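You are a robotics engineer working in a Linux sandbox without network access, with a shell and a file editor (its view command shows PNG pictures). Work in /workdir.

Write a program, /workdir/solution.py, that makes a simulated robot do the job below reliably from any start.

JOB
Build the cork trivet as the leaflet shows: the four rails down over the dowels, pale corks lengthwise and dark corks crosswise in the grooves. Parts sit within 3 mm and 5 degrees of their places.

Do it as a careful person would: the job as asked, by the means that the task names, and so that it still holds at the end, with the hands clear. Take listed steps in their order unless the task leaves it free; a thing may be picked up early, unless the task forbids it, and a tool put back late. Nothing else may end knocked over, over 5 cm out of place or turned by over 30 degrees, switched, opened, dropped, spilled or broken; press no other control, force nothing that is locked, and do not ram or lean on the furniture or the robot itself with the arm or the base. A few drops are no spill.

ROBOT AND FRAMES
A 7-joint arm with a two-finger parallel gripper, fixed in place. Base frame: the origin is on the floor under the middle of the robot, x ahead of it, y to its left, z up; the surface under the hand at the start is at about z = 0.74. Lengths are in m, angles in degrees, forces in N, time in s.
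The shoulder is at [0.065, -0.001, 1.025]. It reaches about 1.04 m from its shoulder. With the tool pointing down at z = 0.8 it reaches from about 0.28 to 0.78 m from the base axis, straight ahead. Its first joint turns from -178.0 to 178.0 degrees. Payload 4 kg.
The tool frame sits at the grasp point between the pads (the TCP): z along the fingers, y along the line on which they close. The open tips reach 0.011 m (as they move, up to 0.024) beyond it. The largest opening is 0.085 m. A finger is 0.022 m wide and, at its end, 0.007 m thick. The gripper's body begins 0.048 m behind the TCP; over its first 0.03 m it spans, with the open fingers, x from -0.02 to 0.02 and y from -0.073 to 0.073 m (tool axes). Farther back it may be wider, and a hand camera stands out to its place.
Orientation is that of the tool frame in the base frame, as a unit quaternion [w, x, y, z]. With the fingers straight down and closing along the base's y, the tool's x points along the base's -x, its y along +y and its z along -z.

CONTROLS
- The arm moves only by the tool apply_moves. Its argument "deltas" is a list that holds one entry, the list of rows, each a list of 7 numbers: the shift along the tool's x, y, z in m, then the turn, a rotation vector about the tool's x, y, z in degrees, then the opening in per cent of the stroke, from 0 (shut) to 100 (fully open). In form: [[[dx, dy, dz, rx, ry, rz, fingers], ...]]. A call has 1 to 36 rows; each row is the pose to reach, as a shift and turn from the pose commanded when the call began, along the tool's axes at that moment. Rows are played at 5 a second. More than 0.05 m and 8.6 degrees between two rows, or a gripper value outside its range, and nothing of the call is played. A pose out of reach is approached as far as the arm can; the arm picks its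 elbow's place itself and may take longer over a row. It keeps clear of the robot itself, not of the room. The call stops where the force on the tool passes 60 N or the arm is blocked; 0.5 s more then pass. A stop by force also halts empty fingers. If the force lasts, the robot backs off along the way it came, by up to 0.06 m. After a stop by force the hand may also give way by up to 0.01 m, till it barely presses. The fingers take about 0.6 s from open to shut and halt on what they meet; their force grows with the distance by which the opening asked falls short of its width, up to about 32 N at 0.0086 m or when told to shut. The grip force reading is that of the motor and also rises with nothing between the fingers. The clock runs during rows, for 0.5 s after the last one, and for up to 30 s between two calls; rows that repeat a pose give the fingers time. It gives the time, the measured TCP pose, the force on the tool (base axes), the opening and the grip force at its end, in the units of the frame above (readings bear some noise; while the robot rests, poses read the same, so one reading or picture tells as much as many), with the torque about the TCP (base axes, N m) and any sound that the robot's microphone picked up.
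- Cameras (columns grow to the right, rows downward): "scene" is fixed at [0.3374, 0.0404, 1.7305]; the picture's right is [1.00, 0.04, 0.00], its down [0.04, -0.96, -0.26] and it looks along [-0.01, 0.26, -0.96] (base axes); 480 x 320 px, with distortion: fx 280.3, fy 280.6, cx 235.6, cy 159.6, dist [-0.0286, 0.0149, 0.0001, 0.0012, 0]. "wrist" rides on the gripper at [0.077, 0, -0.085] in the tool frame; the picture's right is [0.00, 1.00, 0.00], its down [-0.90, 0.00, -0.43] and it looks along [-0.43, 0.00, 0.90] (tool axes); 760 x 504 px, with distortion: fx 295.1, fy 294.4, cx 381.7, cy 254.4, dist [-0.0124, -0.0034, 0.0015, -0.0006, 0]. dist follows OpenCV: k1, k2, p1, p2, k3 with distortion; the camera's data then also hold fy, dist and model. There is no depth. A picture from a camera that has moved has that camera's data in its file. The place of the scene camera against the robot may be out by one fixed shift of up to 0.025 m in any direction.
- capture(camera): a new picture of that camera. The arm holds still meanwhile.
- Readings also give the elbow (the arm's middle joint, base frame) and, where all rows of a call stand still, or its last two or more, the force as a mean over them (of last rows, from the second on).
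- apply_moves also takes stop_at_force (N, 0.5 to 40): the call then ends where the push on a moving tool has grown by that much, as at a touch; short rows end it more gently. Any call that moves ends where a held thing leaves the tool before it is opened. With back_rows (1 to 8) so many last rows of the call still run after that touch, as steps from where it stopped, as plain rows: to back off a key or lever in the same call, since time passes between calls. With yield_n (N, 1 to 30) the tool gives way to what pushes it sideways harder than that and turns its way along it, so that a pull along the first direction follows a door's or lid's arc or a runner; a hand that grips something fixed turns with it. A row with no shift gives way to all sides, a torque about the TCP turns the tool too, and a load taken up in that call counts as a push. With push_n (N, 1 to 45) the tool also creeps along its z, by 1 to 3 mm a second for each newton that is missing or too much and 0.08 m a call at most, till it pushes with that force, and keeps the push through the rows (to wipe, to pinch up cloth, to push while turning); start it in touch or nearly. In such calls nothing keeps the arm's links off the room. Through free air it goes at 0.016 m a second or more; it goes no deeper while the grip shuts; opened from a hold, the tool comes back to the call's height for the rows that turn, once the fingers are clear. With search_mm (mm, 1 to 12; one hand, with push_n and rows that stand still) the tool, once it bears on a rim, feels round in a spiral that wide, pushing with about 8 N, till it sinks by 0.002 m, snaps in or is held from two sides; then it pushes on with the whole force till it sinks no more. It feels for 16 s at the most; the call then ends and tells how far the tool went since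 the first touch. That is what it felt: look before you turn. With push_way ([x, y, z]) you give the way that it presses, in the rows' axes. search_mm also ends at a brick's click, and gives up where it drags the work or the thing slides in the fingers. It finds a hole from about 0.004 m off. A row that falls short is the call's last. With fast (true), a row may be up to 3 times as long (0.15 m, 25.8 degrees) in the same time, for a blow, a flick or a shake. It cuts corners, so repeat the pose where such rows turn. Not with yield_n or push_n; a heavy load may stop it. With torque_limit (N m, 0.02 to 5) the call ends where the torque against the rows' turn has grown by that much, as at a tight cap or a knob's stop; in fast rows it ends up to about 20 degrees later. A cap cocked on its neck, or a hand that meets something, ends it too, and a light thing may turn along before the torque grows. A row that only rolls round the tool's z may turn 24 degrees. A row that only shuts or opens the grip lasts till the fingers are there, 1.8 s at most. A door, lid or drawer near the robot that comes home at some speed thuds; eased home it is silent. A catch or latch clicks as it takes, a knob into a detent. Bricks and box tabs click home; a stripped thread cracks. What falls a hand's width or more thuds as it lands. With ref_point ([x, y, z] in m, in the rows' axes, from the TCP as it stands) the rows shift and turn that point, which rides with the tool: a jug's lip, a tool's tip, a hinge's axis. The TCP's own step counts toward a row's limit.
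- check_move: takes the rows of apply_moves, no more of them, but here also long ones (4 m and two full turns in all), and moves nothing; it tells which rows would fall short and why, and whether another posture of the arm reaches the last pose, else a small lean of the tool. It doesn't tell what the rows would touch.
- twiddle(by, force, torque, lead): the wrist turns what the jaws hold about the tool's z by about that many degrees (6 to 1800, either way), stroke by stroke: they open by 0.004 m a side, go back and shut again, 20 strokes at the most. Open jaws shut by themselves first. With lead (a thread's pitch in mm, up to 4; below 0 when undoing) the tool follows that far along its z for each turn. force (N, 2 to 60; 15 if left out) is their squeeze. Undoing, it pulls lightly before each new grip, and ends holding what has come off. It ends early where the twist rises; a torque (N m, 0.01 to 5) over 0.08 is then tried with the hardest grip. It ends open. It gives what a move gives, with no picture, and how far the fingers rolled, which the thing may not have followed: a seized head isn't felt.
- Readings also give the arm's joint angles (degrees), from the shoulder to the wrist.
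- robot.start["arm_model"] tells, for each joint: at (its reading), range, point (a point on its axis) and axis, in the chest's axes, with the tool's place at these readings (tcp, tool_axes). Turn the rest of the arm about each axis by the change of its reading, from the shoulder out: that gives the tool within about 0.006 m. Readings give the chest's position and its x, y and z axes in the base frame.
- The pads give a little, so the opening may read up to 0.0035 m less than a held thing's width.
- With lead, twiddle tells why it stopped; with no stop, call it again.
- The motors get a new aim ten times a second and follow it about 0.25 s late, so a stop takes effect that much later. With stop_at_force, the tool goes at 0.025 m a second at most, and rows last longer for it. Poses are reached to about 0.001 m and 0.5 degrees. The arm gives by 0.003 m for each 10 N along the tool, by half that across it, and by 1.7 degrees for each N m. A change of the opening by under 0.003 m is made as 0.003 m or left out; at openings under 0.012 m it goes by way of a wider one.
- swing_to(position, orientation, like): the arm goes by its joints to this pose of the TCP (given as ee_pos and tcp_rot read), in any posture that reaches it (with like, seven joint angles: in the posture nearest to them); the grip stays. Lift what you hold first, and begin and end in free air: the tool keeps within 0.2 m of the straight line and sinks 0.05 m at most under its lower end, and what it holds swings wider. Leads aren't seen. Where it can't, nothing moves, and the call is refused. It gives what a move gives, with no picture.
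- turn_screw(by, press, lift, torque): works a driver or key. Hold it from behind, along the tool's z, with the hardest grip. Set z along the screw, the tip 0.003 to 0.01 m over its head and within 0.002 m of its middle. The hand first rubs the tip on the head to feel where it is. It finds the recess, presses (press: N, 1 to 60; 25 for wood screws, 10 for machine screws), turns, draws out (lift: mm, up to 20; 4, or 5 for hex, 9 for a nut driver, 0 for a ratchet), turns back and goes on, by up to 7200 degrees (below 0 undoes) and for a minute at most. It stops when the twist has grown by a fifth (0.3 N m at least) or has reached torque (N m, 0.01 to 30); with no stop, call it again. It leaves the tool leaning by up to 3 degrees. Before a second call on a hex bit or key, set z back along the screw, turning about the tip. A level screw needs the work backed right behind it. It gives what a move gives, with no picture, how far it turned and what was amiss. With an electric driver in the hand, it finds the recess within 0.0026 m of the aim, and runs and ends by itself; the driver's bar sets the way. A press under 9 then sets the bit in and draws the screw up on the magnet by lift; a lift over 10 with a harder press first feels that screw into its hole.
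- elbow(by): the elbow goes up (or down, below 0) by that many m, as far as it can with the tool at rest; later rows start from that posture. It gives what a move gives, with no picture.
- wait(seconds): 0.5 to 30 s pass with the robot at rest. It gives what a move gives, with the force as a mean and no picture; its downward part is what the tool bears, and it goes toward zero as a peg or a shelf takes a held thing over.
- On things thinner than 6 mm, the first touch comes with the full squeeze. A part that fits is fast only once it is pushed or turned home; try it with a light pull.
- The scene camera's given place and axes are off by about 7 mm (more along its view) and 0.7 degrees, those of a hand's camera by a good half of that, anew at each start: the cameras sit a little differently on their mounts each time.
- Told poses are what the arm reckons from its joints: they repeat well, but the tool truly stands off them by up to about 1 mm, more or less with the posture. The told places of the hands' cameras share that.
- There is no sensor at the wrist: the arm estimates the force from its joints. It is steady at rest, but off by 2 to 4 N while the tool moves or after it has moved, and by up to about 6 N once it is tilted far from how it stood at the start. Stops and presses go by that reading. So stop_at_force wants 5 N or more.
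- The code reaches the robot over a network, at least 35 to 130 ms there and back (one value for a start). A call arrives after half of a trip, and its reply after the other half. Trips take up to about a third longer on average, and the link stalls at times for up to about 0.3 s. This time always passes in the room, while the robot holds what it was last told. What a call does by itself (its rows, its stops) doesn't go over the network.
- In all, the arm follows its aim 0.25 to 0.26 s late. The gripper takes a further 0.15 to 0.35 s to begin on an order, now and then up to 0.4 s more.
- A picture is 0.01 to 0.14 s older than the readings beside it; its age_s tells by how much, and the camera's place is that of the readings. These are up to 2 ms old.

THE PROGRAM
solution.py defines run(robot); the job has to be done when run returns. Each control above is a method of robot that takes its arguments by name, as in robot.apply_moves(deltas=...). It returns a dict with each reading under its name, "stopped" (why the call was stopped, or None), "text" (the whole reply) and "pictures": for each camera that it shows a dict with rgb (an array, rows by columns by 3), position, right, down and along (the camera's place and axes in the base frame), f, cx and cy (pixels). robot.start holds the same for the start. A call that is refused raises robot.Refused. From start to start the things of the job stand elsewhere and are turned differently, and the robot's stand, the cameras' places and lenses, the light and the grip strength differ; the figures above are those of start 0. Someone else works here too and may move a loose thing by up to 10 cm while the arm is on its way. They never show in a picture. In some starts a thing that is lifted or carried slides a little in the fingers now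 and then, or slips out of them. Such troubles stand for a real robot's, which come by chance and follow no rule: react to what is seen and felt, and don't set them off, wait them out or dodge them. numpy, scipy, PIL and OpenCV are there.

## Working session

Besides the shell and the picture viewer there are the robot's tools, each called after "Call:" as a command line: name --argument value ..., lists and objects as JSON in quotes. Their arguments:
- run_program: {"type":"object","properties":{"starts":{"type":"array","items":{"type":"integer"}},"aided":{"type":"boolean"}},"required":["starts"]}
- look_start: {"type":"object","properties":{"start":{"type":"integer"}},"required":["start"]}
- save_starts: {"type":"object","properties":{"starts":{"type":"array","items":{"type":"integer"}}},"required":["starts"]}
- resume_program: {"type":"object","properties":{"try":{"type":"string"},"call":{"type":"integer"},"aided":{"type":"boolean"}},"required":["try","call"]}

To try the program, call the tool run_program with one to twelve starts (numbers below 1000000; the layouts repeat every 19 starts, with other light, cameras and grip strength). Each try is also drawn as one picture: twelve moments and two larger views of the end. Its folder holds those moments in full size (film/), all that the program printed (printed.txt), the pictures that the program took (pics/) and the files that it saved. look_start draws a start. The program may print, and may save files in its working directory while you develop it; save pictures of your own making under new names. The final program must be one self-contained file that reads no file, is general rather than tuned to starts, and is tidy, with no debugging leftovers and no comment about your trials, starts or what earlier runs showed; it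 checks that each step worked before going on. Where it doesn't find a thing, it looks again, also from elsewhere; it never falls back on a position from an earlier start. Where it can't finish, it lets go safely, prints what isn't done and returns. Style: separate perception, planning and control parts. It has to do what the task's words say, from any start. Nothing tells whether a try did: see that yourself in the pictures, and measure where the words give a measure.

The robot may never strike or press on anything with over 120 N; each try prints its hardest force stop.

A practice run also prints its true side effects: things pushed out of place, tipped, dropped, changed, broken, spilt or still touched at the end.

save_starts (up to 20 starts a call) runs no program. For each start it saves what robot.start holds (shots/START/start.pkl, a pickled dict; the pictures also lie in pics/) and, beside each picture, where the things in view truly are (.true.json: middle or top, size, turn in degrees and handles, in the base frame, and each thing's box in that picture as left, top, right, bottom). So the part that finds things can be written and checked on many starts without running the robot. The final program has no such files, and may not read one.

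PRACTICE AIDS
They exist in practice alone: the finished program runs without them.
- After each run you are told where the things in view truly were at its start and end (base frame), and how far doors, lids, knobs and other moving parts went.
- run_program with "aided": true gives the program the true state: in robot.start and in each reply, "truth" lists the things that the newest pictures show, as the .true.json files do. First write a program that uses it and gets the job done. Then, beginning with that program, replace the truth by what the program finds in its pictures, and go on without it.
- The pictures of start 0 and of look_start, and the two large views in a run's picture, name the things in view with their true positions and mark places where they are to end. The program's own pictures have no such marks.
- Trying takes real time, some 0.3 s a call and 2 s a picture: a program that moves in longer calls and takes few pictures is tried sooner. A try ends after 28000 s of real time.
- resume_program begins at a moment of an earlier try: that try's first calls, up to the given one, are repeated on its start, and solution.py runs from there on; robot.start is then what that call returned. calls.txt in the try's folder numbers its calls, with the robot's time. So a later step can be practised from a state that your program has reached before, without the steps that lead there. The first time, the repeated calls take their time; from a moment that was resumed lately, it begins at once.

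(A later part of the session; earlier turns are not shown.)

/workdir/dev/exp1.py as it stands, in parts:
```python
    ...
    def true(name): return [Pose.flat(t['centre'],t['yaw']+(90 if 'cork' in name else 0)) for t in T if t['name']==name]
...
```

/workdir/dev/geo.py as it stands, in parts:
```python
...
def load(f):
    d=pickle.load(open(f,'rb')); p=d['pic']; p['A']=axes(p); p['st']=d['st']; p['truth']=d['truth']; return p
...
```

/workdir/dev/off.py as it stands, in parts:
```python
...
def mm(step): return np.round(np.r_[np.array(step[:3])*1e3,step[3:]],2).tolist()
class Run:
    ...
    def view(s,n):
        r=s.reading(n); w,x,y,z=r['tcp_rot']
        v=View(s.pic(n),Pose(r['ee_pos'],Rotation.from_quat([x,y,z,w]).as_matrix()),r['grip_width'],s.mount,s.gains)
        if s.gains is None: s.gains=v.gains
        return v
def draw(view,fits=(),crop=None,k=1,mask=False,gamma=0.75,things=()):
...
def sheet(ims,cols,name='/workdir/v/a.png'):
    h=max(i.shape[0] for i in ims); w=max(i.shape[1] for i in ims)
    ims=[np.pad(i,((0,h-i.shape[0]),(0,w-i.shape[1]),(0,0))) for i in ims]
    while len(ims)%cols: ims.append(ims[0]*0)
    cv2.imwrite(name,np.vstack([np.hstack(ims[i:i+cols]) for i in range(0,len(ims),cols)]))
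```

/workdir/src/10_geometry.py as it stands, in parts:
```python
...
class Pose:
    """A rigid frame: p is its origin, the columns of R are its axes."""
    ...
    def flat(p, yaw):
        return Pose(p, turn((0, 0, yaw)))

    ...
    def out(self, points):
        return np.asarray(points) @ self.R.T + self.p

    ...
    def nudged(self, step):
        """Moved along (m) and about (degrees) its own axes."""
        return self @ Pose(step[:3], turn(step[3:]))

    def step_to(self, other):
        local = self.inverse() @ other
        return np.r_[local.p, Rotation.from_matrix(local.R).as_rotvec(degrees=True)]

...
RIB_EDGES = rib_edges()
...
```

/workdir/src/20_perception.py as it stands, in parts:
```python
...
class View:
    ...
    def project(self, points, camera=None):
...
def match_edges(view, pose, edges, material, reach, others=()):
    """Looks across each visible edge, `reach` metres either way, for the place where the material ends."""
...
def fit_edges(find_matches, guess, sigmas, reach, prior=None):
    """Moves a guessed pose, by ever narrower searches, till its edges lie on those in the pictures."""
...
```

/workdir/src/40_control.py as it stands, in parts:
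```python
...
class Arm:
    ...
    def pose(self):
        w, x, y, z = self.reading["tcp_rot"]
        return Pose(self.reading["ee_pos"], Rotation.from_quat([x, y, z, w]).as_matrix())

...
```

```bash
cd /workdir && cat src/30_planning.py src/40_control.py dev/hooks.py dev/exp1.py dev/off.py
```

```text
# ======================================================================================
# Planning
# ======================================================================================

SHOULDER = np.array([0.06, 0.0, 1.025])
UPPER_ARM, FOREARM, WRIST_TO_TCP = 0.4208, 0.3143, 0.3095
WRIST_RANGE = (0.255, 0.722)     # of its distance from the shoulder
FINGERS_DOWN = np.diag([-1.0, 1.0, -1.0])


def azimuth(point):
    return bearing(np.asarray(point) - SHOULDER)


def hand_pose(point, heading, pitch=0.0, roll=0.0):
    """Fingers down, the camera looking along `heading`; pitch swings the tips that way, roll to its left."""
    return Pose(point, turn((0, 0, heading)) @ turn((0, -pitch, 0)) @ turn((roll, 0, 0)) @ FINGERS_DOWN)


def lean_of(pose):
    """The rotation vector that takes fingers from straight down to where they point."""
    axis = np.cross(-UP, pose.R[:, 2])
    return unit(axis) * math.degrees(math.atan2(np.linalg.norm(axis), -pose.R[2, 2]))


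def wrist_of(pose):
    return pose.p - WRIST_TO_TCP * pose.R[:, 2]


def twist_of(pose):
    """About the angle of the last joint: 0 with the camera on the side away from the shoulder."""
    upright = turn(-lean_of(pose)) @ pose.R
    return wrap(bearing(upright[:, 0]) - azimuth(wrist_of(pose)))


def in_reach(pose):
    return WRIST_RANGE[0] < np.linalg.norm(wrist_of(pose) - SHOULDER) < WRIST_RANGE[1]


def plain_posture(pose):
    """Joint angles with the elbow straight up, near enough to choose the arm's posture by."""
    reach = wrist_of(pose) - SHOULDER
    span = np.clip(np.linalg.norm(reach), *WRIST_RANGE)
    bend = math.degrees(math.acos((span ** 2 - UPPER_ARM ** 2 - FOREARM ** 2) / (2 * UPPER_ARM * FOREARM)))
    lift = math.degrees(math.acos((span ** 2 + UPPER_ARM ** 2 - FOREARM ** 2) / (2 * UPPER_ARM * span)))
    shoulder = math.degrees(math.atan2(np.hypot(*reach[:2]), reach[2])) - lift
    return [bearing(reach), shoulder, 0.0, bend, 0.0, 180 - shoulder - bend, twist_of(pose)]


def camera_view(target, distance, heading, pitch=0.0, roll=0.0):
    """The hand pose that shows `target` in the part of the picture that the fingers leave free."""
    R = hand_pose((0, 0, 0), heading, pitch, roll).R
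    sight = R @ turn((0, -(CAMERA_SLANT - 14), 0)) @ UP
    return Pose(np.asarray(target) - distance * sight - R @ CAMERA_AT, R)


def straight_path(start, end):
    return lambda t: start.nudged(t * start.step_to(end))


def arc_path(start, end):
    """Carries the wrist round the shoulder, and turns the hand the way that its last joint allows."""
    def coordinates(pose):
        wrist = wrist_of(pose) - SHOULDER
        return np.r_[np.hypot(*wrist[:2]), bearing(wrist), pose.p[2], twist_of(pose), lean_of(pose)]

    a, b = coordinates(start), coordinates(end)

    def at(t):
        radius, angle, z, twist, *lean = a + t * (b - a)
        R = turn(lean) @ hand_pose((0, 0, 0), angle + twist + 180).R
        point = SHOULDER + radius * direction(angle) + WRIST_TO_TCP * R[:, 2]
        return Pose((point[0], point[1], z), R)
    return at


def along_path(path, stride):
    """Poses at most `stride` and a row's turn apart, easing in at the end so that it is met exactly."""
    ts = np.linspace(0, 1, 41)
    poses = [path(t) for t in ts]
    steps = np.array([a.step_to(b) for a, b in zip(poses, poses[1:])])
    cost = np.maximum(np.linalg.norm(steps[:, :3], axis=1) / stride, np.linalg.norm(steps[:, 3:], axis=1) / 7.8)
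    spent = np.r_[0, np.cumsum(cost + 1e-9)]
    ease = min(0.006 / stride, 0.3)
    total = spent[-1]
    if total < 2 * ease:
        return [path(1.0)]
    marks = np.r_[np.linspace(0, total - ease, math.ceil(total - ease) + 1)[1:], total]
    return [path(t) for t in np.interp(marks, spent, ts)]


# ======================================================================================
# Control
# ======================================================================================

class Arm:
    """Moves the hand through base-frame poses and keeps its newest readings."""

    def __init__(self, robot):
        self.robot, self.reading = robot, robot.start
        self.order = MAX_OPENING
        self.mount, self.gains = Pose(), None

    @property
    def pose(self):
        w, x, y, z = self.reading["tcp_rot"]
        return Pose(self.reading["ee_pos"], Rotation.from_quat([x, y, z, w]).as_matrix())

    @property
    def opening(self):
        return self.reading["grip_width"]

    def look(self):
        picture = self.robot.capture(camera="wrist")["pictures"]["wrist"]
        return View(picture, self.pose, self.opening, self.mount, self.gains)

    def play(self, poses, **options):
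        """Goes through the poses; False if the arm was stopped or fell short."""
        percent = float(np.clip(100 * self.order / MAX_OPENING, 0, 100))
        while poses:
            base, rows = self.pose, []
            for pose in poses[:36]:
                step = base.step_to(pose)
                if rows and np.linalg.norm(step[3:]) > 165:
                    break
                rows.append([*map(float, step), percent])
            poses = poses[len(rows):]
            self.reading = self.robot.apply_moves(deltas=[rows], **options)
            if self.reading["stopped"] or "out of reach" in self.reading["text"]:
                return False
        return True

    def move(self, goal, stride=0.03, **options):
        return self.play(along_path(straight_path(self.pose, goal), stride), **options)

    def travel(self, goal, height, stride=0.04):
        """Up to `height`, round to over the goal, and down to it."""
        start = self.pose
        rise = start.shifted(UP * max(0.0, height - start.p[2]))
        over = goal.shifted(UP * max(0.0, height - goal.p[2]))
        poses = []
        for path, needed in ((straight_path(start, rise), rise.p[2] > start.p[2]), (arc_path(rise, over), True),
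                             (straight_path(over, goal), over.p[2] > goal.p[2])):
            if needed:
                poses += along_path(path, stride)
        return self.play(poses)

    def grip(self, opening):
        self.order = opening
        self.play([self.pose])
        return self.opening

    def swing(self, goal):
        """Goes by the joints, into the plain elbow-up posture."""
        x, y, z, w = Rotation.from_matrix(goal.R).as_quat()
        self.reading = self.robot.swing_to(position=goal.p.tolist(), orientation=[float(v) for v in (w, x, y, z)],
                                           like=[float(v) for v in plain_posture(goal)])
        return not self.reading["stopped"]


# ---- development hooks
import pickle as _pk
class Recorder:
    def __init__(s, robot):
        s._r=robot; s.start=robot.start; s.Refused=robot.Refused; s.log=[]; s.n=0; s.truth=robot.start.get('truth')
        s.log.append(('start',{}, {k:v for k,v in robot.start.items() if k!='pictures'}))
    def __getattr__(s,name):
        def call(**kw):
            s.n+=1
            try: r=getattr(s._r,name)(**kw)
            except s.Refused as e:
                s.log.append((name,kw,str(e))); print('  REFUSED',s.n,name,e); raise
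            if r.get('truth'): s.truth=r['truth']
            s.log.append((name,kw,{k:v for k,v in r.items() if k!='pictures'}))
            extra=[l for l in r['text'].split('\n') if not l.startswith(('t:','ee_pos','tcp_rot','ft_','grip_','joint','elbow','chest','taken'))]
            if name!='check_move' and (extra or r['stopped']): print('  [%d %s]'%(s.n,name),r['stopped'],extra,r.get('ee_pos'),r.get('ft_force'))
            return r
        return call
    def save(s): _pk.dump(s.log,open('log.pkl','wb'))
def show(arm,tag):
    r=arm.reading; print(f'[{arm.robot.n}]',tag,r['t'],r['ee_pos'],r['joint angles'],'F',r['ft_force'],'g',r['grip_width'],r['grip_force'])
def mm(step): return np.round(np.r_[np.array(step[:3])*1e3,step[3:]],2).tolist()
def run(robot):
    robot=Recorder(robot)
    try: exp(robot)
    finally: robot.save()
def exp(robot):
    arm=Arm(robot); T=robot.truth
    def true(name): return [Pose.flat(t['centre'],t['yaw']+(90 if 'cork' in name else 0)) for t in T if t['name']==name]
    b=true('trivet board')[0]; board=Pose.flat((*b.p[:2],TABLE_Z),b.yaw); az=azimuth(board.p)
    arm.swing(camera_view(board.p,0.42,az+180+90,-20)); show(arm,'swing')
    v=arm.look(); arm.gains=v.gains; print(v.gains)
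    fits=[]
    for tw,pitch,d in ((100,-25,.2),(55,5,.19),(0,0,.22),(-55,5,.19),(-100,-25,.2)):
        arm.travel(camera_view(board.p+UP*.012,d,az+180+tw,pitch),0.8); show(arm,'cal')
        f=fit_board(arm.look(),board,[.01,.01,.01,1,1,2],0.008); fits.append(f); print(f.support,f.sought,mm(board.step_to(f.pose)))
    arm.mount,board,err=calibrate(fits,board,arm.mount); print('mount',mm(Pose().step_to(arm.mount)),board.p,board.yaw,err)
    def best(point,yaw,**kw): return min((hand_pose(point,yaw+k,**kw) for k in (0,180)),key=lambda p:abs(twist_of(p)))
    seated=[]
    rails=true('long frame rail')+true('short frame rail')
    for t in robot.truth:
        if t['name']=='short frame rail' and all(np.linalg.norm(r.p-t['centre'])>.01 for r in rails): rails.append(Pose.flat(t['centre'],t['yaw']))
    for seat,guess in zip(SEATS[:4],rails):
        sh=seat.shape; D=0.008
        z=lambda top: top-D+tip_reach(0.016)
        h=best((*guess.p[:2],z(0.756)),guess.yaw)
        arm.order=0.034
        arm.travel(h.shifted(UP*0.05),0.83); show(arm,'hover')
        f=fit_part([arm.look()],sh,guess,[.01,.01,.002,1,1,3],0.005); print('rail',f.support,f.sought,mm(guess.step_to(f.pose)))
        h=best((*f.pose.p[:2],z(0.756)),f.pose.yaw)
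        arm.move(h,0.02); show(arm,'down'); arm.grip(0.0); show(arm,'grip')
        hold=arm.pose.inverse()@f.pose
        arm.move(arm.pose.shifted(UP*0.04),0.015); show(arm,'lift')
        v=arm.look(); f=fit_part([v],sh,v.tool@hold,[.005,.002,.002,.5,2,1],0.003); print('hold',f.support,f.sought,mm((v.tool@hold).step_to(f.pose)))
        hold=v.tool.inverse()@f.pose
        def target(up):
            c=[board@seat.pose@Pose.flat((0,0,up),k)@hold.inverse() for k in (0,180)]
            return min(c,key=lambda p:abs(twist_of(p)))
        arm.travel(target(0.028),0.812); show(arm,'over')
        for up in (0.023,0.012):
            v=arm.look(); f=fit_part([v],sh,v.tool@hold,[.005,.002,.002,.5,2,1],0.002); print('hold',f.support,f.sought,mm((v.tool@hold).step_to(f.pose)))
            hold=v.tool.inverse()@f.pose
            g=fit_board(v,board,[.005,.005,.0005,.1,.1,2],0.003,seated,[Thing(sh,f.pose)]); print('board',g.support,g.sought,mm(board.step_to(g.pose)))
            board=g.pose; print('rail vs seat',mm((board@seat.pose).step_to(f.pose)))
            if up>.02: arm.move(target(up))
        arm.move(target(0.006),0.004,stop_at_force=12); show(arm,'insert'); v=arm.look()
        f=fit_part([v],sh,v.tool@hold,[.005,.002,.002,.5,2,1],0.002); print('rail vs seat',mm((board@seat.pose).step_to(f.pose)))
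        arm.grip(0.024); show(arm,'open')
        arm.move(arm.pose.shifted(UP*0.03)); v=arm.look()
        f=fit_part([v],sh,board@seat.pose,[.002,.002,.005,.5,2,1],0.004); print('released',f.support,mm((board@seat.pose).step_to(f.pose)))
        arm.grip(0.0); p=arm.pose; p.p[2]=TABLE_Z+0.022+0.024-0.006
        arm.move(p,0.005,stop_at_force=15); show(arm,'press')
        arm.move(arm.pose.shifted(UP*0.04)); v=arm.look()
        f=fit_part([v],sh,board@seat.pose,[.002,.002,.005,.5,2,1],0.004); print('pressed',f.support,mm((board@seat.pose).step_to(f.pose)))
        seated.append(seat)
    corks=true('pale trivet cork')+true('dark trivet cork')
    for seat,guess in zip(SEATS[4:],corks):
        sh=seat.shape; tipz=tip_reach(0.049)
        h=best(guess.p+UP*(tipz+0.002),guess.yaw+90); arm.order=0.064
        arm.travel(h.shifted(UP*0.05),0.83); show(arm,'hover')
        f=fit_part([arm.look()],sh,guess,[.01,.01,.003,1e-3,2,5],0.005); print('cork',f.support,f.sought,mm(guess.step_to(f.pose)))
        h=best((*f.pose.p[:2],0.756+tipz+0.002),f.pose.yaw+90)
        arm.move(h,0.02); arm.grip(0.0); show(arm,'grip'); hold=arm.pose.inverse()@f.pose
        arm.move(arm.pose.shifted(UP*0.04),0.015)
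        def target(up):
            c=[board@seat.pose@Pose.flat((0,0,up),k)@hold.inverse() for k in (0,180)]
            return min(c,key=lambda p:abs(twist_of(p)))
        arm.travel(target(0.03),0.82); show(arm,'over')
        v=arm.look(); f=fit_part([v],sh,v.tool@hold,[.001,.003,.003,1e-3,1,1],0.003); print('hold',f.support,f.sought,mm((v.tool@hold).step_to(f.pose)))
        g=fit_board(v,board,[.005,.005,.0005,.1,.1,2],0.003,seated,[Thing(sh,f.pose)]); print('board',g.support,g.sought,mm(board.step_to(g.pose)))
        if g.support>.5: board=g.pose
        arm.move(target(0.008),0.005,stop_at_force=10); show(arm,'insert')
        arm.grip(0.054); arm.move(arm.pose.shifted(UP*0.05)); v=arm.look()
        f=fit_part([v],sh,board@seat.pose,[.002,.002,.005,1e-3,2,2],0.003); print('released',f.support,mm((board@seat.pose).step_to(f.pose)))
        seated.append(seat)
    arm.travel(camera_view(board.p,0.2,az+180+90,-20),0.85); arm.look()
"""offline helpers"""
import sys,glob,json,pickle,os
exec(''.join(open(f).read() for f in sorted(glob.glob('/workdir/src/*.py'))))
np.set_printoptions(linewidth=200,suppress=True,precision=3)
def mm(step): return np.round(np.r_[np.array(step[:3])*1e3,step[3:]],2).tolist()
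class Run:
    def __init__(s,d,mount=None):
        s.d=d if d.startswith('/') else '/workdir/runs/'+d; s.log=pickle.load(open(s.d+'/log.pkl','rb')); s.mount=mount or Pose(); s.gains=None
        s.caps=[i for i,l in enumerate(s.log) if l[0]=='capture']
        fs=sorted(glob.glob(s.d+'/pics/*.json'),key=lambda f:int(os.path.basename(f).split('_')[0]))
        fs=[f[:-5] for f in fs if not os.path.basename(f).startswith('000') and 'true' not in f]
        s.files=dict(zip(s.caps[::-1],fs[::-1])); s.files[0]=s.d+'/pics/000_wrist'
    def pic(s,n):
        p=json.load(open(s.files[n]+'.json'))
        for k in('position','right','down','along','dist'): p[k]=np.array(p[k])
        p['rgb']=cv2.imread(s.files[n]+'.png')[:,:,::-1].copy(); return p
    def reading(s,n):
        while not(isinstance(s.log[n][2],dict) and 'ee_pos' in s.log[n][2]): n-=1
        return s.log[n][2]
    def view(s,n):
        r=s.reading(n); w,x,y,z=r['tcp_rot']
        v=View(s.pic(n),Pose(r['ee_pos'],Rotation.from_quat([x,y,z,w]).as_matrix()),r['grip_width'],s.mount,s.gains)
        if s.gains is None: s.gains=v.gains
        return v
def draw(view,fits=(),crop=None,k=1,mask=False,gamma=0.75,things=()):
    im=np.clip((np.clip(view.picture['rgb']*view.gains,0,255)/255.)**gamma*255,0,255).astype(np.uint8)[:,:,::-1].copy()
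    if mask: im[view.clear<.5]=(im[view.clear<.5]*.6+np.array([80,0,0])).astype(np.uint8)
    x0,y0=0,0
    if crop: x0,y0,w,h=crop; im=im[y0:y0+h,x0:x0+w]
    im=cv2.resize(im,None,fx=k,fy=k,interpolation=cv2.INTER_CUBIC)
    def dot(q,c,r=1): cv2.circle(im,(int(((q[0]-x0+.5)*k-.5)*16),int(((q[1]-y0+.5)*k-.5)*16)),int(16*r),c,-1,cv2.LINE_AA,4)
    for f in fits:
        for m in f.matches:
            if not len(m.points) or m.view is not view: continue
            r=m.misses(f.pose)
            for q,p,e in zip(view.project(f.pose.out(m.points)),m.pixels,r):
                dot(q,(0,255,255) if abs(e)<1 else (255,0,255))
                if abs(e)>=1: dot(p,(0,0,255))
    for t in things:
        e=t.shape.outline(t.pose.into(view.camera.p))
        for q in view.project(t.pose.out(e.points)):
            if abs(q).max()<2000: dot(q,(255,255,0))
    return im
def sheet(ims,cols,name='/workdir/v/a.png'):
    h=max(i.shape[0] for i in ims); w=max(i.shape[1] for i in ims)
    ims=[np.pad(i,((0,h-i.shape[0]),(0,w-i.shape[1]),(0,0))) for i in ims]
    while len(ims)%cols: ims.append(ims[0]*0)
    cv2.imwrite(name,np.vstack([np.hstack(ims[i:i+cols]) for i in range(0,len(ims),cols)]))
```

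View /workdir/start0/pics/000_wrist.png

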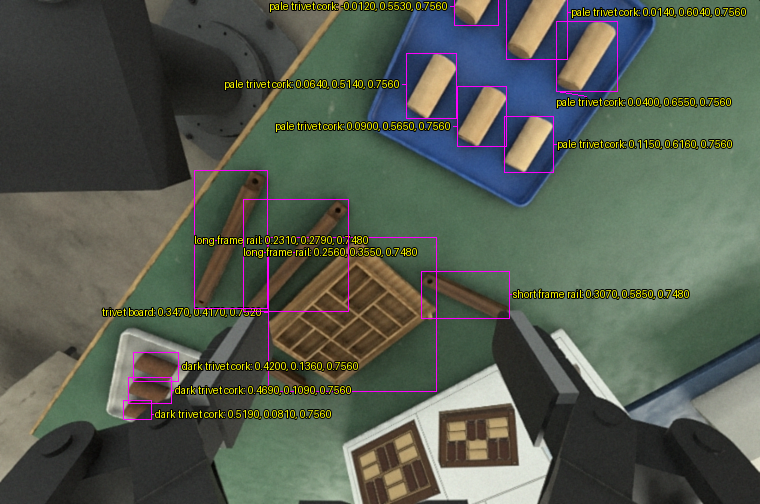

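```bash
cd /workdir && ls runs/005_start0 runs/005_start0/film shots/0 shots/0/pics; cat runs/005_start0/printed.txt | cut -c1-220 | head -120
```

```text
runs/005_start0:
calls.txt
film
film.png
log.pkl
pics
printed.txt
solution.py

runs/005_start0/film:
00_0s.png
01_20s.png
02_42s.png
03_59s.png
04_76s.png
05_94s.png
06_122s.png
07_145s.png
08_171s.png
09_202s.png
10_255s.png
11_297s.png

shots/0:
pics
start.pkl

shots/0/pics:
000_scene.json
000_scene.png
000_scene.true.json
000_wrist.json
000_wrist.png
000_wrist.true.json
[1] swing 3.0 [0.4342, 0.3572, 1.0492] [28.7, 34.3, -7.6, 62.0, -14.6, 90.7, 110.9] F [0.8, 0.8, -0.3] g 0.0852 0.1
[1.0737988 1.0568352 1.0994304]
[3] cal 5.2 [0.4192, 0.3825, 0.8362] [28.7, 50.8, -11.2, 74.3, -13.8, 68.7, 125.1] F [0.7, 0.1, 0.5] g 0.0852 0.1
0.99 400 [-0.16, -0.56, 8.87, -0.17, 0.24, 0.3]
[5] cal 7.5 [0.3579, 0.3881, 0.8575] [62.5, 37.5, 12.3, 91.0, -4.2, 54.7, 60.6] F [0.9, 0.1, 0.6] g 0.0852 0.0
0.9460916442048517 371 [-3.64, 0.48, 7.41, -0.3, -0.03, 0.24]
[7] cal 9.9 [0.3283, 0.3903, 0.8818] [73.2, 33.7, 27.1, 95.7, -17.5, 55.1, 15.5] F [-0.2, 0.9, 0.4] g 0.0852 0.0
0.9781553398058253 412 [-0.97, 2.41, 7.67, -0.08, 0.05, 0.25]
[9] cal 12.2 [0.3166, 0.4169, 0.8556] [78.2, 41.5, 37.6, 91.4, -31.8, 61.5, -29.4] F [1.2, 0.4, 2.2] g 0.0852 0.0
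0.9630606860158312 379 [2.72, 2.61, 7.42, -0.05, 0.15, 0.22]
[11] cal 14.6 [0.2893, 0.4738, 0.8379] [104.1, 61.6, 60.3, 75.9, -27.2, 72.3, -94.4] F [-0.2, -0.7, 2.3] g 0.0852 0.0
0.9570707070707071 396 [0.28, -0.6, 8.65, -0.15, -0.22, 0.19]
mount [0.46, 0.03, 7.75, -0.03, -0.39, 1.25] [0.34653904 0.41648697 0.74089376] -46.040607966850956 0.24037747891594385
[14] hover 21.3 [0.2311, 0.2792, 0.8213] [55.1, 25.0, -4.3, 126.5, 4.0, 28.6, 84.2] F [1.3, -0.7, 0.4] g 0.0343 0.0
rail 0.9884393063583815 173 [1.54, -1.15, 0.06, 1.3, 0.63, -0.77]
[16] down 22.8 [0.231, 0.2765, 0.7723] [55.7, 32.5, -3.2, 129.1, 5.7, 18.5, 82.8] F [0.1, 1.9, 1.8] g 0.0343 0.0
  [17 apply_moves] None ['mean force: [0.14, 1.93, 2.01]'] [0.231, 0.2765, 0.7725] [-0.1, 2.2, 2.0]
[17] grip 23.9 [0.231, 0.2765, 0.7725] [55.7, 32.5, -3.2, 129.1, 5.7, 18.5, 82.8] F [-0.1, 2.2, 2.0] g 0.016 31.8
[18] lift 25.3 [0.2316, 0.2772, 0.8127] [54.2, 26.2, -5.0, 127.2, 5.1, 26.6, 83.3] F [-0.7, 0.3, -2.0] g 0.016 32.0
hold 0.9891304347826086 92 [-0.2, -1.05, -0.83, -0.23, -0.68, -0.63]
[20] over 26.9 [0.3003, 0.3708, 0.8074] [56.3, 36.7, -0.6, 104.6, 0.3, 39.9, 77.7] F [0.5, 0.5, 0.7] g 0.016 32.3
hold 0.8021978021978022 91 [0.14, 0.27, 1.43, -0.19, 0.9, -0.03]
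board 0.9163179916317992 239 [1.33, -0.77, -0.21, 0.16, -0.04, -0.03]
rail vs seat [-0.36, 1.19, 29.04, -0.61, 0.84, -0.19]
hold 0.7362637362637363 91 [-1.09, -0.15, -0.83, 0.0, -1.59, 0.09]
board 0.9788135593220338 236 [-0.09, 0.18, 0.11, 0.1, 0.0, 0.03]
rail vs seat [-1.37, -0.61, 22.43, 0.08, -1.4, 0.14]
[24] insert 29.5 [0.3011, 0.369, 0.7854] [55.5, 38.7, -1.2, 106.6, 0.6, 34.9, 78.1] F [-0.6, 0.3, 0.0] g 0.016 32.3
rail vs seat [0.97, 0.87, 6.28, 0.14, 0.79, 0.05]
  [26 apply_moves] None ['mean force: [-0.31, 0.25, -0.26]'] [0.3011, 0.3688, 0.785] [-0.2, 0.3, -0.4]
[26] open 30.7 [0.3011, 0.3688, 0.785] [55.5, 38.7, -1.3, 106.6, 0.6, 34.8, 78.1] F [-0.2, 0.3, -0.4] g 0.024 0.0
released 0.76 [0.9, 0.54, 4.61, -0.09, 2.24, -0.06]
  [29 apply_moves] None ['mean force: [0.71, 0.35, -1.64]'] [0.3013, 0.3693, 0.8149] [0.9, 0.3, -1.8]
  [30 apply_moves] stopped in row 8: the force on the tool changed by as much as was asked; the commanded pose now lies on the row's line, as far along as the tool got ["stopped in row 8: the force on the tool changed by
[30] press 35.2 [0.301, 0.3693, 0.7877] [55.1, 38.5, -1.9, 106.4, 1.3, 35.3, 77.4] F [-1.5, 1.5, 0.8] g 0.0 26.0
pressed 0.8472222222222222 [2.33, 0.42, 7.52, -0.11, -0.06, 0.0]
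[33] hover 38.0 [0.2563, 0.3542, 0.8224] [58.3, 31.5, -3.5, 111.8, 3.0, 37.0, 74.3] F [-0.8, 0.4, 2.6] g 0.034 0.0
rail 0.9884393063583815 173 [1.17, -1.08, 0.31, 1.3, 0.68, -1.11]
[35] down 39.4 [0.2561, 0.354, 0.7715] [58.7, 37.9, -3.0, 113.8, 3.7, 28.8, 72.6] F [-1.5, 1.8, 1.2] g 0.034 0.0
  [36 apply_moves] None ['mean force: [-1.6, 1.79, 1.15]'] [0.2561, 0.3539, 0.7715] [-1.6, 1.9, 1.1]
[36] grip 41.0 [0.2561, 0.3539, 0.7715] [58.7, 37.9, -3.0, 113.8, 3.7, 28.8, 72.6] F [-1.6, 1.9, 1.1] g 0.016 32.1
[37] lift 42.4 [0.2554, 0.3542, 0.8122] [59.2, 32.6, -2.3, 112.6, 2.1, 35.1, 73.9] F [-0.2, 0.8, -1.8] g 0.016 31.7
hold 0.978021978021978 91 [-0.05, 0.5, -1.07, -0.3, -0.79, -1.16]
  [39 apply_moves] stopped in row 7: the held thing left the tool; the commanded pose is now the measured one ['stopped in row 7: the held thing left the tool; the commanded pose is now the measured one'] [0.3941, 0.46, 
[39] over 44.2 [0.3941, 0.46, 0.8118] [52.9, 49.0, -1.6, 76.0, 1.2, 56.3, 80.6] F [-1.2, 0.1, -0.2] g 0.0 26.2
hold 0.203125 64 [0.02, 0.85, -0.08, -0.01, -0.06, -0.17]
board 0.6268656716417911 268 [-1.81, 0.52, -0.1, -0.11, -0.05, 0.1]
rail vs seat [2.7, -0.36, 32.6, 0.02, 0.08, -0.11]
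hold 0.23529411764705882 68 [0.01, -1.32, -0.06, 0.01, -0.33, -0.06]
board 0.6038461538461538 260 [-0.23, -0.53, -0.21, -0.06, -0.03, -0.04]
rail vs seat [0.41, -1.0, 22.92, 0.2, -0.17, -0.03]
[43] insert 46.7 [0.3927, 0.4626, 0.7849] [53.1, 51.3, -1.7, 76.7, 1.5, 53.1, 80.1] F [1.1, 0.8, -0.9] g 0.0 25.7
rail vs seat [-0.91, -1.27, 5.37, 0.28, 0.04, -0.34]
  [45 apply_moves] None ['mean force: [0.85, 0.97, -0.27]'] [0.393, 0.4629, 0.7851] [1.2, 1.0, 0.3]
[45] open 48.0 [0.393, 0.4629, 0.7851] [52.8, 51.6, -2.0, 76.2, 1.3, 53.7, 80.4] F [1.2, 1.0, 0.3] g 0.024 0.0
released 0.20809248554913296 [1.58, -0.33, 1.41, 0.19, -1.02, -0.06]
  [48 apply_moves] None ['mean force: [0.04, 0.32, -1.46]'] [0.3933, 0.4626, 0.8153] [0.1, 0.3, -1.5]
[49] press 52.4 [0.393, 0.4625, 0.7794] [52.5, 52.1, -2.6, 76.4, 1.8, 53.0, 80.1] F [1.0, -0.8, 0.2] g 0.0 25.3
pressed 0.3368421052631579 [1.82, -0.39, 2.13, 0.17, 0.05, -0.09]
[52] hover 56.8 [0.3064, 0.5853, 0.8211] [74.2, 56.6, 16.7, 58.3, -14.6, 67.2, 3.3] F [-0.4, 0.6, 0.4] g 0.034 0.1
rail 0.9671052631578947 152 [-0.3, 0.15, -0.56, 1.43, -0.5, -0.69]
[54] down 58.3 [0.3072, 0.5849, 0.7714] [73.8, 59.9, 15.7, 60.9, -15.3, 61.0, 3.0] F [-1.3, 1.5, 0.3] g 0.034 0.1
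  [55 apply_moves] None ['mean force: [-1.3, 1.46, 0.53]'] [0.3071, 0.5848, 0.7716] [-1.6, 1.2, 0.6]
[55] grip 59.5 [0.3071, 0.5848, 0.7716] [73.9, 59.9, 15.8, 60.9, -15.3, 61.0, 3.0] F [-1.6, 1.2, 0.6] g 0.016 30.9
[56] lift 60.9 [0.3076, 0.5844, 0.8121] [73.8, 56.8, 15.9, 59.4, -14.4, 65.4, 2.4] F [1.1, 1.4, -1.2] g 0.016 31.7
hold 0.8909090909090909 110 [-0.26, 0.14, -0.42, 0.27, 0.52, -1.41]
[58] over 62.5 [0.2805, 0.4844, 0.8064] [78.8, 46.1, 21.3, 86.6, -17.2, 51.0, -7.3] F [0.4, -0.8, 0.8] g 0.016 31.4
hold 0.7909090909090909 110 [0.1, 0.33, 0.7, 0.22, -0.7, 0.05]
board 0.7611548556430446 381 [0.09, -1.17, 0.03, -0.07, -0.13, -0.01]
rail vs seat [1.2, 0.47, 28.39, 0.4, -0.81, 0.04]
hold 0.7272727272727273 110 [0.15, -0.05, 0.24, 0.14, -0.05, 0.16]
board 0.7636363636363637 385 [0.03, 0.23, 0.17, -0.04, -0.05, 0.01]
rail vs seat [1.11, 0.92, 28.25, 0.63, -0.8, 0.04]
  [62 apply_moves] stopped in row 5: the force on the tool changed by as much as was asked; the commanded pose now lies on the row's line, as far along as the tool got ["stopped in row 5: the force on the tool changed by
[62] insert 65.1 [0.279, 0.4846, 0.8001] [78.9, 47.1, 21.1, 85.8, -16.8, 51.7, -7.9] F [0.4, 1.5, 2.9] g 0.016 32.0
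rail vs seat [0.35, 0.61, 21.71, 0.11, -0.48, 0.27]
  [64 apply_moves] None ['mean force: [0.4, 0.97, 1.88]'] [0.28, 0.4842, 0.8004] [0.4, 0.9, 1.7]
[64] open 66.4 [0.28, 0.4842, 0.8004] [78.5, 47.3, 21.0, 85.1, -16.9, 52.6, -7.9] F [0.4, 0.9, 1.7] g 0.024 0.1
released 0.4861111111111111 [-0.05, -0.59, -3.09, 0.19, 0.47, -0.06]
  [67 apply_moves] None ['mean force: [0.87, 0.67, -0.83]'] [0.2799, 0.4836, 0.83] [0.8, 0.6, -0.8]
[68] press 71.3 [0.2798, 0.4834, 0.7801] [77.8, 49.0, 19.7, 85.9, -16.9, 50.0, -8.0] F [-0.4, -0.2, 1.0] g 0.0 25.6
pressed 0.5168539325842697 [0.14, -0.74, -0.21, 0.21, -0.07, 0.01]
[71] hover 75.0 [0.428, 0.303, 0.8219] [51.2, 38.6, 18.3, 98.4, -15.8, 45.9, 19.4] F [-0.5, 0.7, -0.5] g 0.034 0.1
rail 0.9916666666666667 120 [1.26, -0.41, -1.11, 0.04, 0.1, -0.58]
[73] down 76.4 [0.4266, 0.3027, 0.7722] [50.5, 43.4, 17.0, 101.0, -19.0, 38.2, 21.7] F [0.2, -0.3, 2.3] g 0.034 0.2
  [74 apply_moves] None ['mean force: [0.06, -0.15, 2.06]'] [0.4266, 0.3027, 0.7722] [0.0, -0.1, 2.0]
[74] grip 77.8 [0.4266, 0.3027, 0.7722] [50.5, 43.4, 17.0, 101.0, -19.0, 38.2, 21.7] F [0.0, -0.1, 2.0] g 0.016 31.7
[75] lift 79.1 [0.4266, 0.3023, 0.8123] [51.4, 39.2, 18.5, 99.7, -16.8, 43.6, 20.0] F [0.7, -0.6, -1.9] g 0.016 31.8
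hold 0.9431818181818182 88 [0.23, -0.63, -0.16, 0.02, -0.46, -1.09]
[77] over 80.6 [0.4102, 0.3497, 0.8087] [56.5, 41.2, 18.2, 96.1, -16.7, 44.7, 14.4] F [1.1, -1.7, 2.4] g 0.016 31.9
hold 0.8865979381443299 97 [0.19, -0.38, 0.04, -0.0, 0.13, 0.03]
board 0.24645892351274787 353 [0.37, -2.1, -0.05, 0.0, 0.02, -0.05]
rail vs seat [2.81, 1.13, 28.19, -0.46, 0.15, 179.86]
hold 0.8876404494382022 89 [0.34, 0.13, -0.09, 0.0, -0.02, -0.08]
board 0.27586206896551724 348 [-0.0, -0.69, -0.22, 0.02, 0.04, -0.1]
rail vs seat [0.07, -0.92, 22.69, 0.57, 0.23, 179.99]
  [81 apply_moves] stopped in row 4: the force on the tool changed by as much as was asked; the commanded pose now lies on the row's line, as far along as the tool got ["stopped in row 4: the force on the tool changed by
[81] insert 83.1 [0.409, 0.3466, 0.7983] [56.6, 42.1, 18.7, 97.0, -18.0, 43.4, 15.7] F [0.3, 0.7, 2.4] g 0.016 31.3
rail vs seat [0.34, -0.32, 18.14, 2.64, -0.11, -179.89]
  [83 apply_moves] None ['mean force: [0.21, 0.7, 2.53]'] [0.409, 0.3466, 0.7983] [0.2, 0.7, 2.6]
[83] open 84.6 [0.409, 0.3466, 0.7983] [56.6, 42.1, 18.7, 97.0, -18.0, 43.4, 15.7] F [0.2, 0.7, 2.6] g 0.024 0.1
released 0.5916666666666667 [-0.01, -0.3, 8.16, 0.02, -3.33, 0.11]
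  [86 apply_moves] None ['mean force: [0.29, -0.1, -1.32]'] [0.4091, 0.347, 0.829] [0.3, -0.1, -1.4]
  [87 apply_moves] stopped in row 8: the force on the tool changed by as much as was asked; the commanded pose now lies on the row's line, as far along as the tool got ["stopped in row 8: the force on the tool changed by
[87] press 89.0 [0.4085, 0.3458, 0.8046] [56.3, 41.2, 18.3, 97.2, -17.3, 43.6, 15.2] F [-0.1, -1.3, 1.7] g 0.0 22.3
pressed 0.6136363636363636 [-0.07, -1.26, 12.36, 0.13, -1.32, -0.38]
[90] hover 93.8 [-0.0138, 0.5523, 0.8308] [105.9, 45.8, 15.5, 79.9, -13.8, 56.3, -27.2] F [0.3, -2.2, 2.1] g 0.0636 0.0
cork 0.9342105263157895 76 [-0.57, 0.92, -1.22, -0.0, -0.1, -1.03]
  [93 apply_moves] None ['mean force: [0.07, 2.1, 1.8]'] [-0.011, 0.552, 0.779] [0.0, 2.1, 1.7]
[93] grip 96.9 [-0.011, 0.552, 0.779] [106.1, 50.1, 15.7, 82.3, -15.7, 49.6, -26.2] F [0.0, 2.1, 1.7] g 0.0491 32.0
[95] over 101.0 [0.2752, 0.4233, 0.8113] [75.4, 39.5, 19.0, 99.3, -16.8, 44.1, -3.8] F [-0.9, 0.1, 2.8] g 0.0491 31.6
hold 0.96 50 [0.11, 0.33, 0.05, -0.0, 0.14, -0.2]
board 0.37337662337662336 308 [0.62, 1.31, 0.24, 0.01, 0.07, 0.16]
[97] insert 102.8 [0.2764, 0.4258, 0.7909] [74.8, 41.8, 18.1, 99.7, -17.8, 41.4, -3.7] F [-0.4, -0.3, 1.8] g 0.0491 31.3
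  [98 apply_moves] None ['mean force: [-0.5, -0.63, 1.9]'] [0.2757, 0.4255, 0.791] [-0.4, -0.7, 1.8]
released 0.6052631578947368 [0.48, -0.68, 1.66, -0.0, 0.33, -0.25]
[101] hover 107.8 [0.0128, 0.6022, 0.8295] [101.9, 51.4, 16.2, 68.0, -14.6, 62.4, -21.8] F [1.5, -1.1, -0.5] g 0.0639 0.1
cork 0.9473684210526315 76 [-0.61, 1.14, -1.21, -0.0, -0.23, -0.99]
  [104 apply_moves] None ['mean force: [-0.46, 0.89, 0.8]'] [0.015, 0.6029, 0.778] [-0.4, 0.7, 0.9]
[104] grip 111.1 [0.015, 0.6029, 0.778] [101.7, 55.8, 15.5, 69.2, -15.1, 57.4, -22.5] F [-0.4, 0.7, 0.9] g 0.0491 32.2
```

```bash
cd /workdir && cat > dev/t2.py <<'E'
exec(open('/workdir/dev/off.py').read())
R=Run('005_start0',Pose().nudged([.00028,-.00042,.0077,-.10,-.015,.36]))
print(R.caps)
R.view(R.caps[0])
ims=[draw(R.view(n),gamma=.6) for n in (21,23,28,32)]
sheet(ims,2)
E
python dev/t2.py; python - <<'E'
import json
for s in (0,5):
  for c in ('scene','wrist'):
    t=json.load(open(f'/workdir/shots/{s}/pics/000_{c}.true.json'))
    print(s,c,type(t))
    for x in (t if isinstance(t,list) else t.get('things',t)):
        if 'cork' not in str(x.get('name')): print('  ',x)
E
```

```text
[2, 4, 6, 8, 10, 12, 15, 19, 21, 23, 25, 28, 32, 34, 38, 40, 42, 44, 47, 51, 53, 57, 59, 61, 63, 66, 70, 72, 76, 78, 80, 82, 85, 89, 91, 96, 100, 102, 107, 111, 113, 118, 122, 124, 129, 133, 135, 140, 144, 146, 151, 155, 157, 163, 167, 169, 174, 178, 180, 185, 189, 192, 198, 202, 204, 209, 213, 215, 220, 224, 226]
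0 scene <class 'dict'>
   {'name': 'trivet board', 'centre': [0.347, 0.417, 0.752], 'size': [0.203, 0.147, 0.024], 'yaw': -45.0, 'tilt': 0, 'foot_top_z': [0.74, 0.764], 'box': [204, 100, 270, 162]}
   {'name': 'long frame rail', 'centre': [0.231, 0.279, 0.748], 'size': [0.203, 0.016, 0.016], 'yaw': -33.0, 'tilt': 0, 'foot_top_z': [0.74, 0.756], 'box': [181, 149, 229, 183]}
   {'name': 'long frame rail', 'centre': [0.256, 0.355, 0.748], 'size': [0.203, 0.016, 0.016], 'yaw': -42.0, 'tilt': 0, 'foot_top_z': [0.74, 0.756], 'box': [192, 127, 234, 165]}
   {'name': 'short frame rail', 'centre': [0.307, 0.585, 0.748], 'size': [0.147, 0.016, 0.016], 'yaw': 62.0, 'tilt': 0, 'foot_top_z': [0.74, 0.756], 'box': [217, 73, 239, 105]}
0 wrist <class 'dict'>
   {'name': 'trivet board', 'centre': [0.347, 0.417, 0.752], 'size': [0.203, 0.147, 0.024], 'yaw': -45.0, 'tilt': 0, 'foot_top_z': [0.74, 0.764], 'box': [268, 237, 436, 391]}
   {'name': 'long frame rail', 'centre': [0.231, 0.279, 0.748], 'size': [0.203, 0.016, 0.016], 'yaw': -33.0, 'tilt': 0, 'foot_top_z': [0.74, 0.756], 'box': [194, 170, 267, 308]}
   {'name': 'long frame rail', 'centre': [0.256, 0.355, 0.748], 'size': [0.203, 0.016, 0.016], 'yaw': -42.0, 'tilt': 0, 'foot_top_z': [0.74, 0.756], 'box': [243, 199, 348, 311]}
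   {'name': 'short frame rail', 'centre': [0.307, 0.585, 0.748], 'size': [0.147, 0.016, 0.016], 'yaw': 62.0, 'tilt': 0, 'foot_top_z': [0.74, 0.756], 'box': [421, 271, 509, 318]}
5 scene <class 'dict'>
   {'name': 'trivet board', 'centre': [0.427, 0.325, 0.752], 'size': [0.203, 0.147, 0.024], 'yaw': 43.0, 'tilt': 0, 'foot_top_z': [0.74, 0.764], 'box': [220, 128, 283, 193]}
   {'name': 'long frame rail', 'centre': [0.302, 0.434, 0.748], 'size': [0.203, 0.016, 0.016], 'yaw': -167.0, 'tilt': 0, 'foot_top_z': [0.74, 0.756]}
   {'name': 'long frame rail', 'centre': [0.393, 0.116, 0.748], 'size': [0.203, 0.016, 0.016], 'yaw': 129.0, 'tilt': 0, 'foot_top_z': [0.74, 0.756], 'box': [238, 199, 294, 235]}
   {'name': 'short frame rail', 'centre': [0.25, 0.691, 0.748], 'size': [0.147, 0.016, 0.016], 'yaw': 134.0, 'tilt': 0, 'foot_top_z': [0.74, 0.756], 'box': [152, 75, 190, 94]}
5 wrist <class 'dict'>
   {'name': 'trivet board', 'centre': [0.427, 0.325, 0.752], 'size': [0.203, 0.147, 0.024], 'yaw': 43.0, 'tilt': 0, 'foot_top_z': [0.74, 0.764], 'box': [328, 149, 496, 312]}
   {'name': 'long frame rail', 'centre': [0.302, 0.434, 0.748], 'size': [0.203, 0.016, 0.016], 'yaw': -167.0, 'tilt': 0, 'foot_top_z': [0.74, 0.756], 'box': [489, 57, 516, 224]}
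   {'name': 'long frame rail', 'centre': [0.393, 0.116, 0.748], 'size': [0.203, 0.016, 0.016], 'yaw': 129.0, 'tilt': 0, 'foot_top_z': [0.74, 0.756], 'box': [218, 166, 323, 262]}
   {'name': 'short frame rail', 'centre': [0.25, 0.691, 0.748], 'size': [0.147, 0.016, 0.016], 'yaw': 134.0, 'tilt': 0, 'foot_top_z': [0.74, 0.756], 'box': [658, 56, 776, 159]}
```

View /workdir/v/a.png

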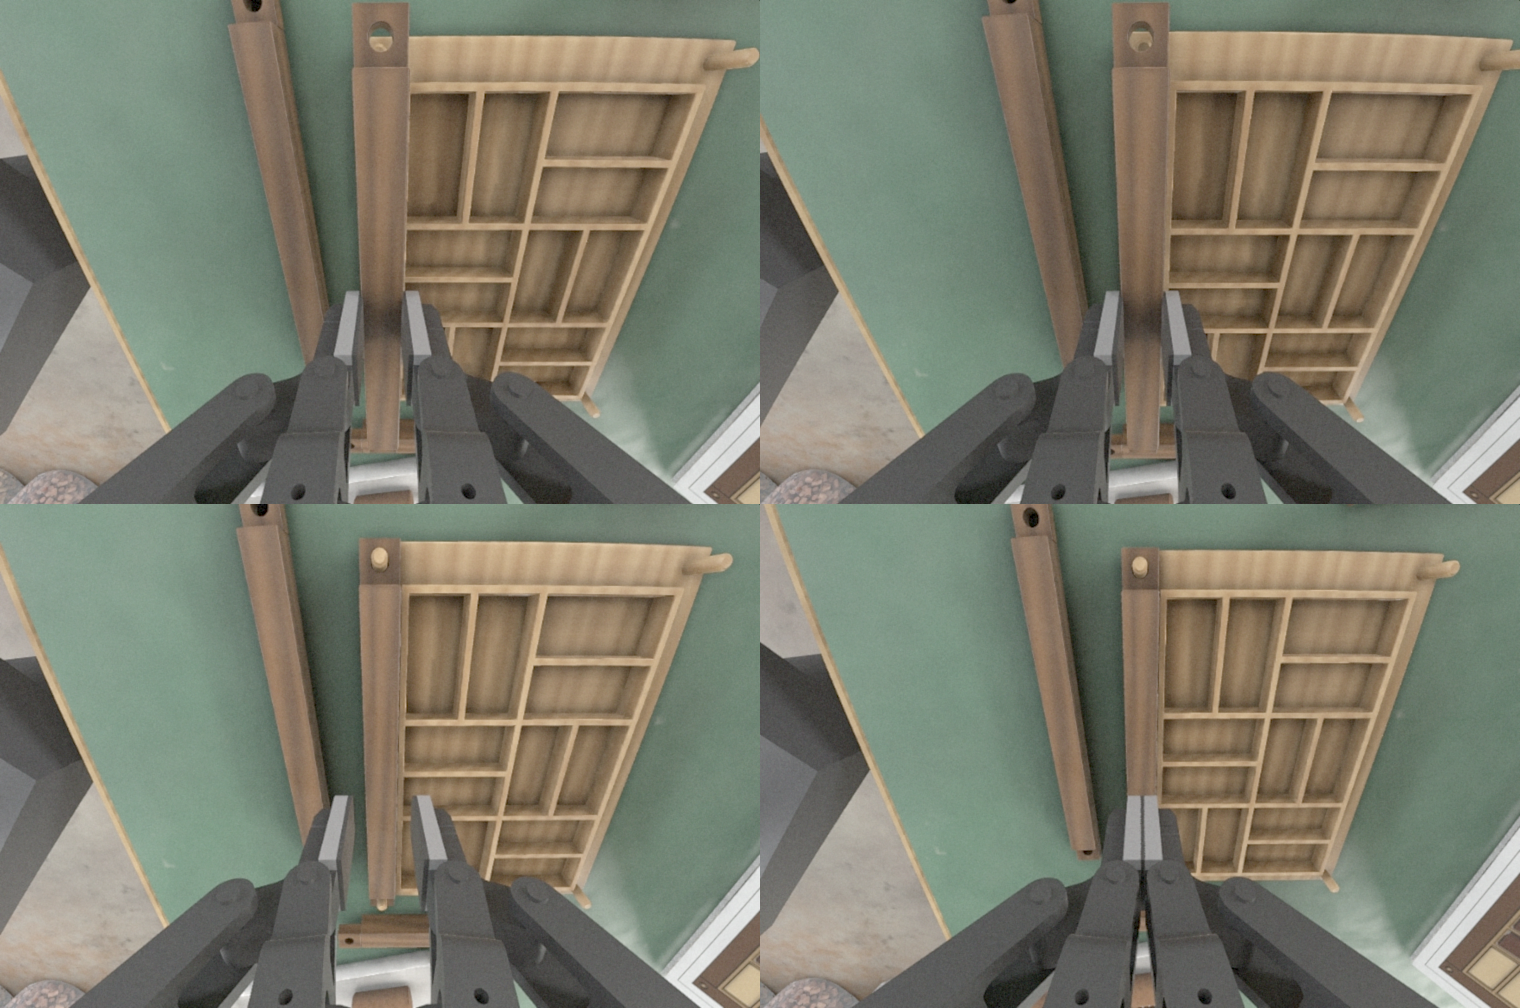

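```bash
cd /workdir && cat > dev/t2.py <<'E'
exec(open('/workdir/dev/off.py').read())
R=Run('005_start0',Pose().nudged([.00028,-.00042,.0077,-.10,-.015,.36]))
R.view(R.caps[0])
board=Pose.flat((.34674,.41697,.74),-45.06)
ims=[]
for n in (4,6,8,10,12,21):
    v=R.view(n)
    f=fit_edges(lambda p,r:[match_edges(v,p,RIB_EDGES,'rib',r)],board,[.003,.003,.002,.3,.3,1],.003)
    print(n,f.support,mm(board.step_to(f.pose)))
    for sx,sy in ((-1,1),(1,-1)):
        c=v.project(f.pose.out(np.array([sx*.0934,sy*.0657,.012])))
        if not(40<c[0]<760 and 0<c[1]<464): continue
        x0,y0=int(np.clip(c[0]-45,0,670)),int(np.clip(c[1]-45,0,414)); k=4
        im=draw(v,crop=(x0,y0,90,90),k=k,gamma=.6)
        for z,col in ((0,(255,0,0)),(.006,(0,0,255)),(.008,(0,255,255))):
            pts=np.array([[sx*(.1014-d),sy*.0737,z] for d in np.arange(0,.03,.003)]+[[sx*.1014,sy*(.0737-d),z] for d in np.arange(0,.03,.003)])
            for q in v.project(f.pose.out(pts)): cv2.circle(im,(int((q[0]-x0+.5)*k),int((q[1]-y0+.5)*k)),1,col,-1)
        a=np.linspace(0,6.28,12)
        for z in (.008,.024):
            for q in v.project(f.pose.out(np.c_[sx*.0934+.003*np.cos(a),sy*.0657+.003*np.sin(a),z+0*a])): cv2.circle(im,(int((q[0]-x0+.5)*k),int((q[1]-y0+.5)*k)),1,(255,255,0),-1)
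        ims.append(im)
sheet(ims,4)
E
python dev/t2.py
```

```text
4 0.9958333333333333 [-0.16, 0.14, 1.0, -0.03, 0.07, -0.0]
6 0.9356223175965666 [0.19, -0.34, 0.55, -0.03, 0.04, -0.06]
8 0.9833333333333333 [0.39, -0.5, 0.44, 0.06, -0.0, -0.04]
10 0.948936170212766 [0.58, -0.27, 0.58, -0.02, -0.04, -0.02]
12 0.95 [0.41, -0.93, 0.82, -0.09, 0.06, -0.13]
21 0.8888888888888888 [0.16, -0.37, 0.52, 0.04, -0.09, -0.04]
```

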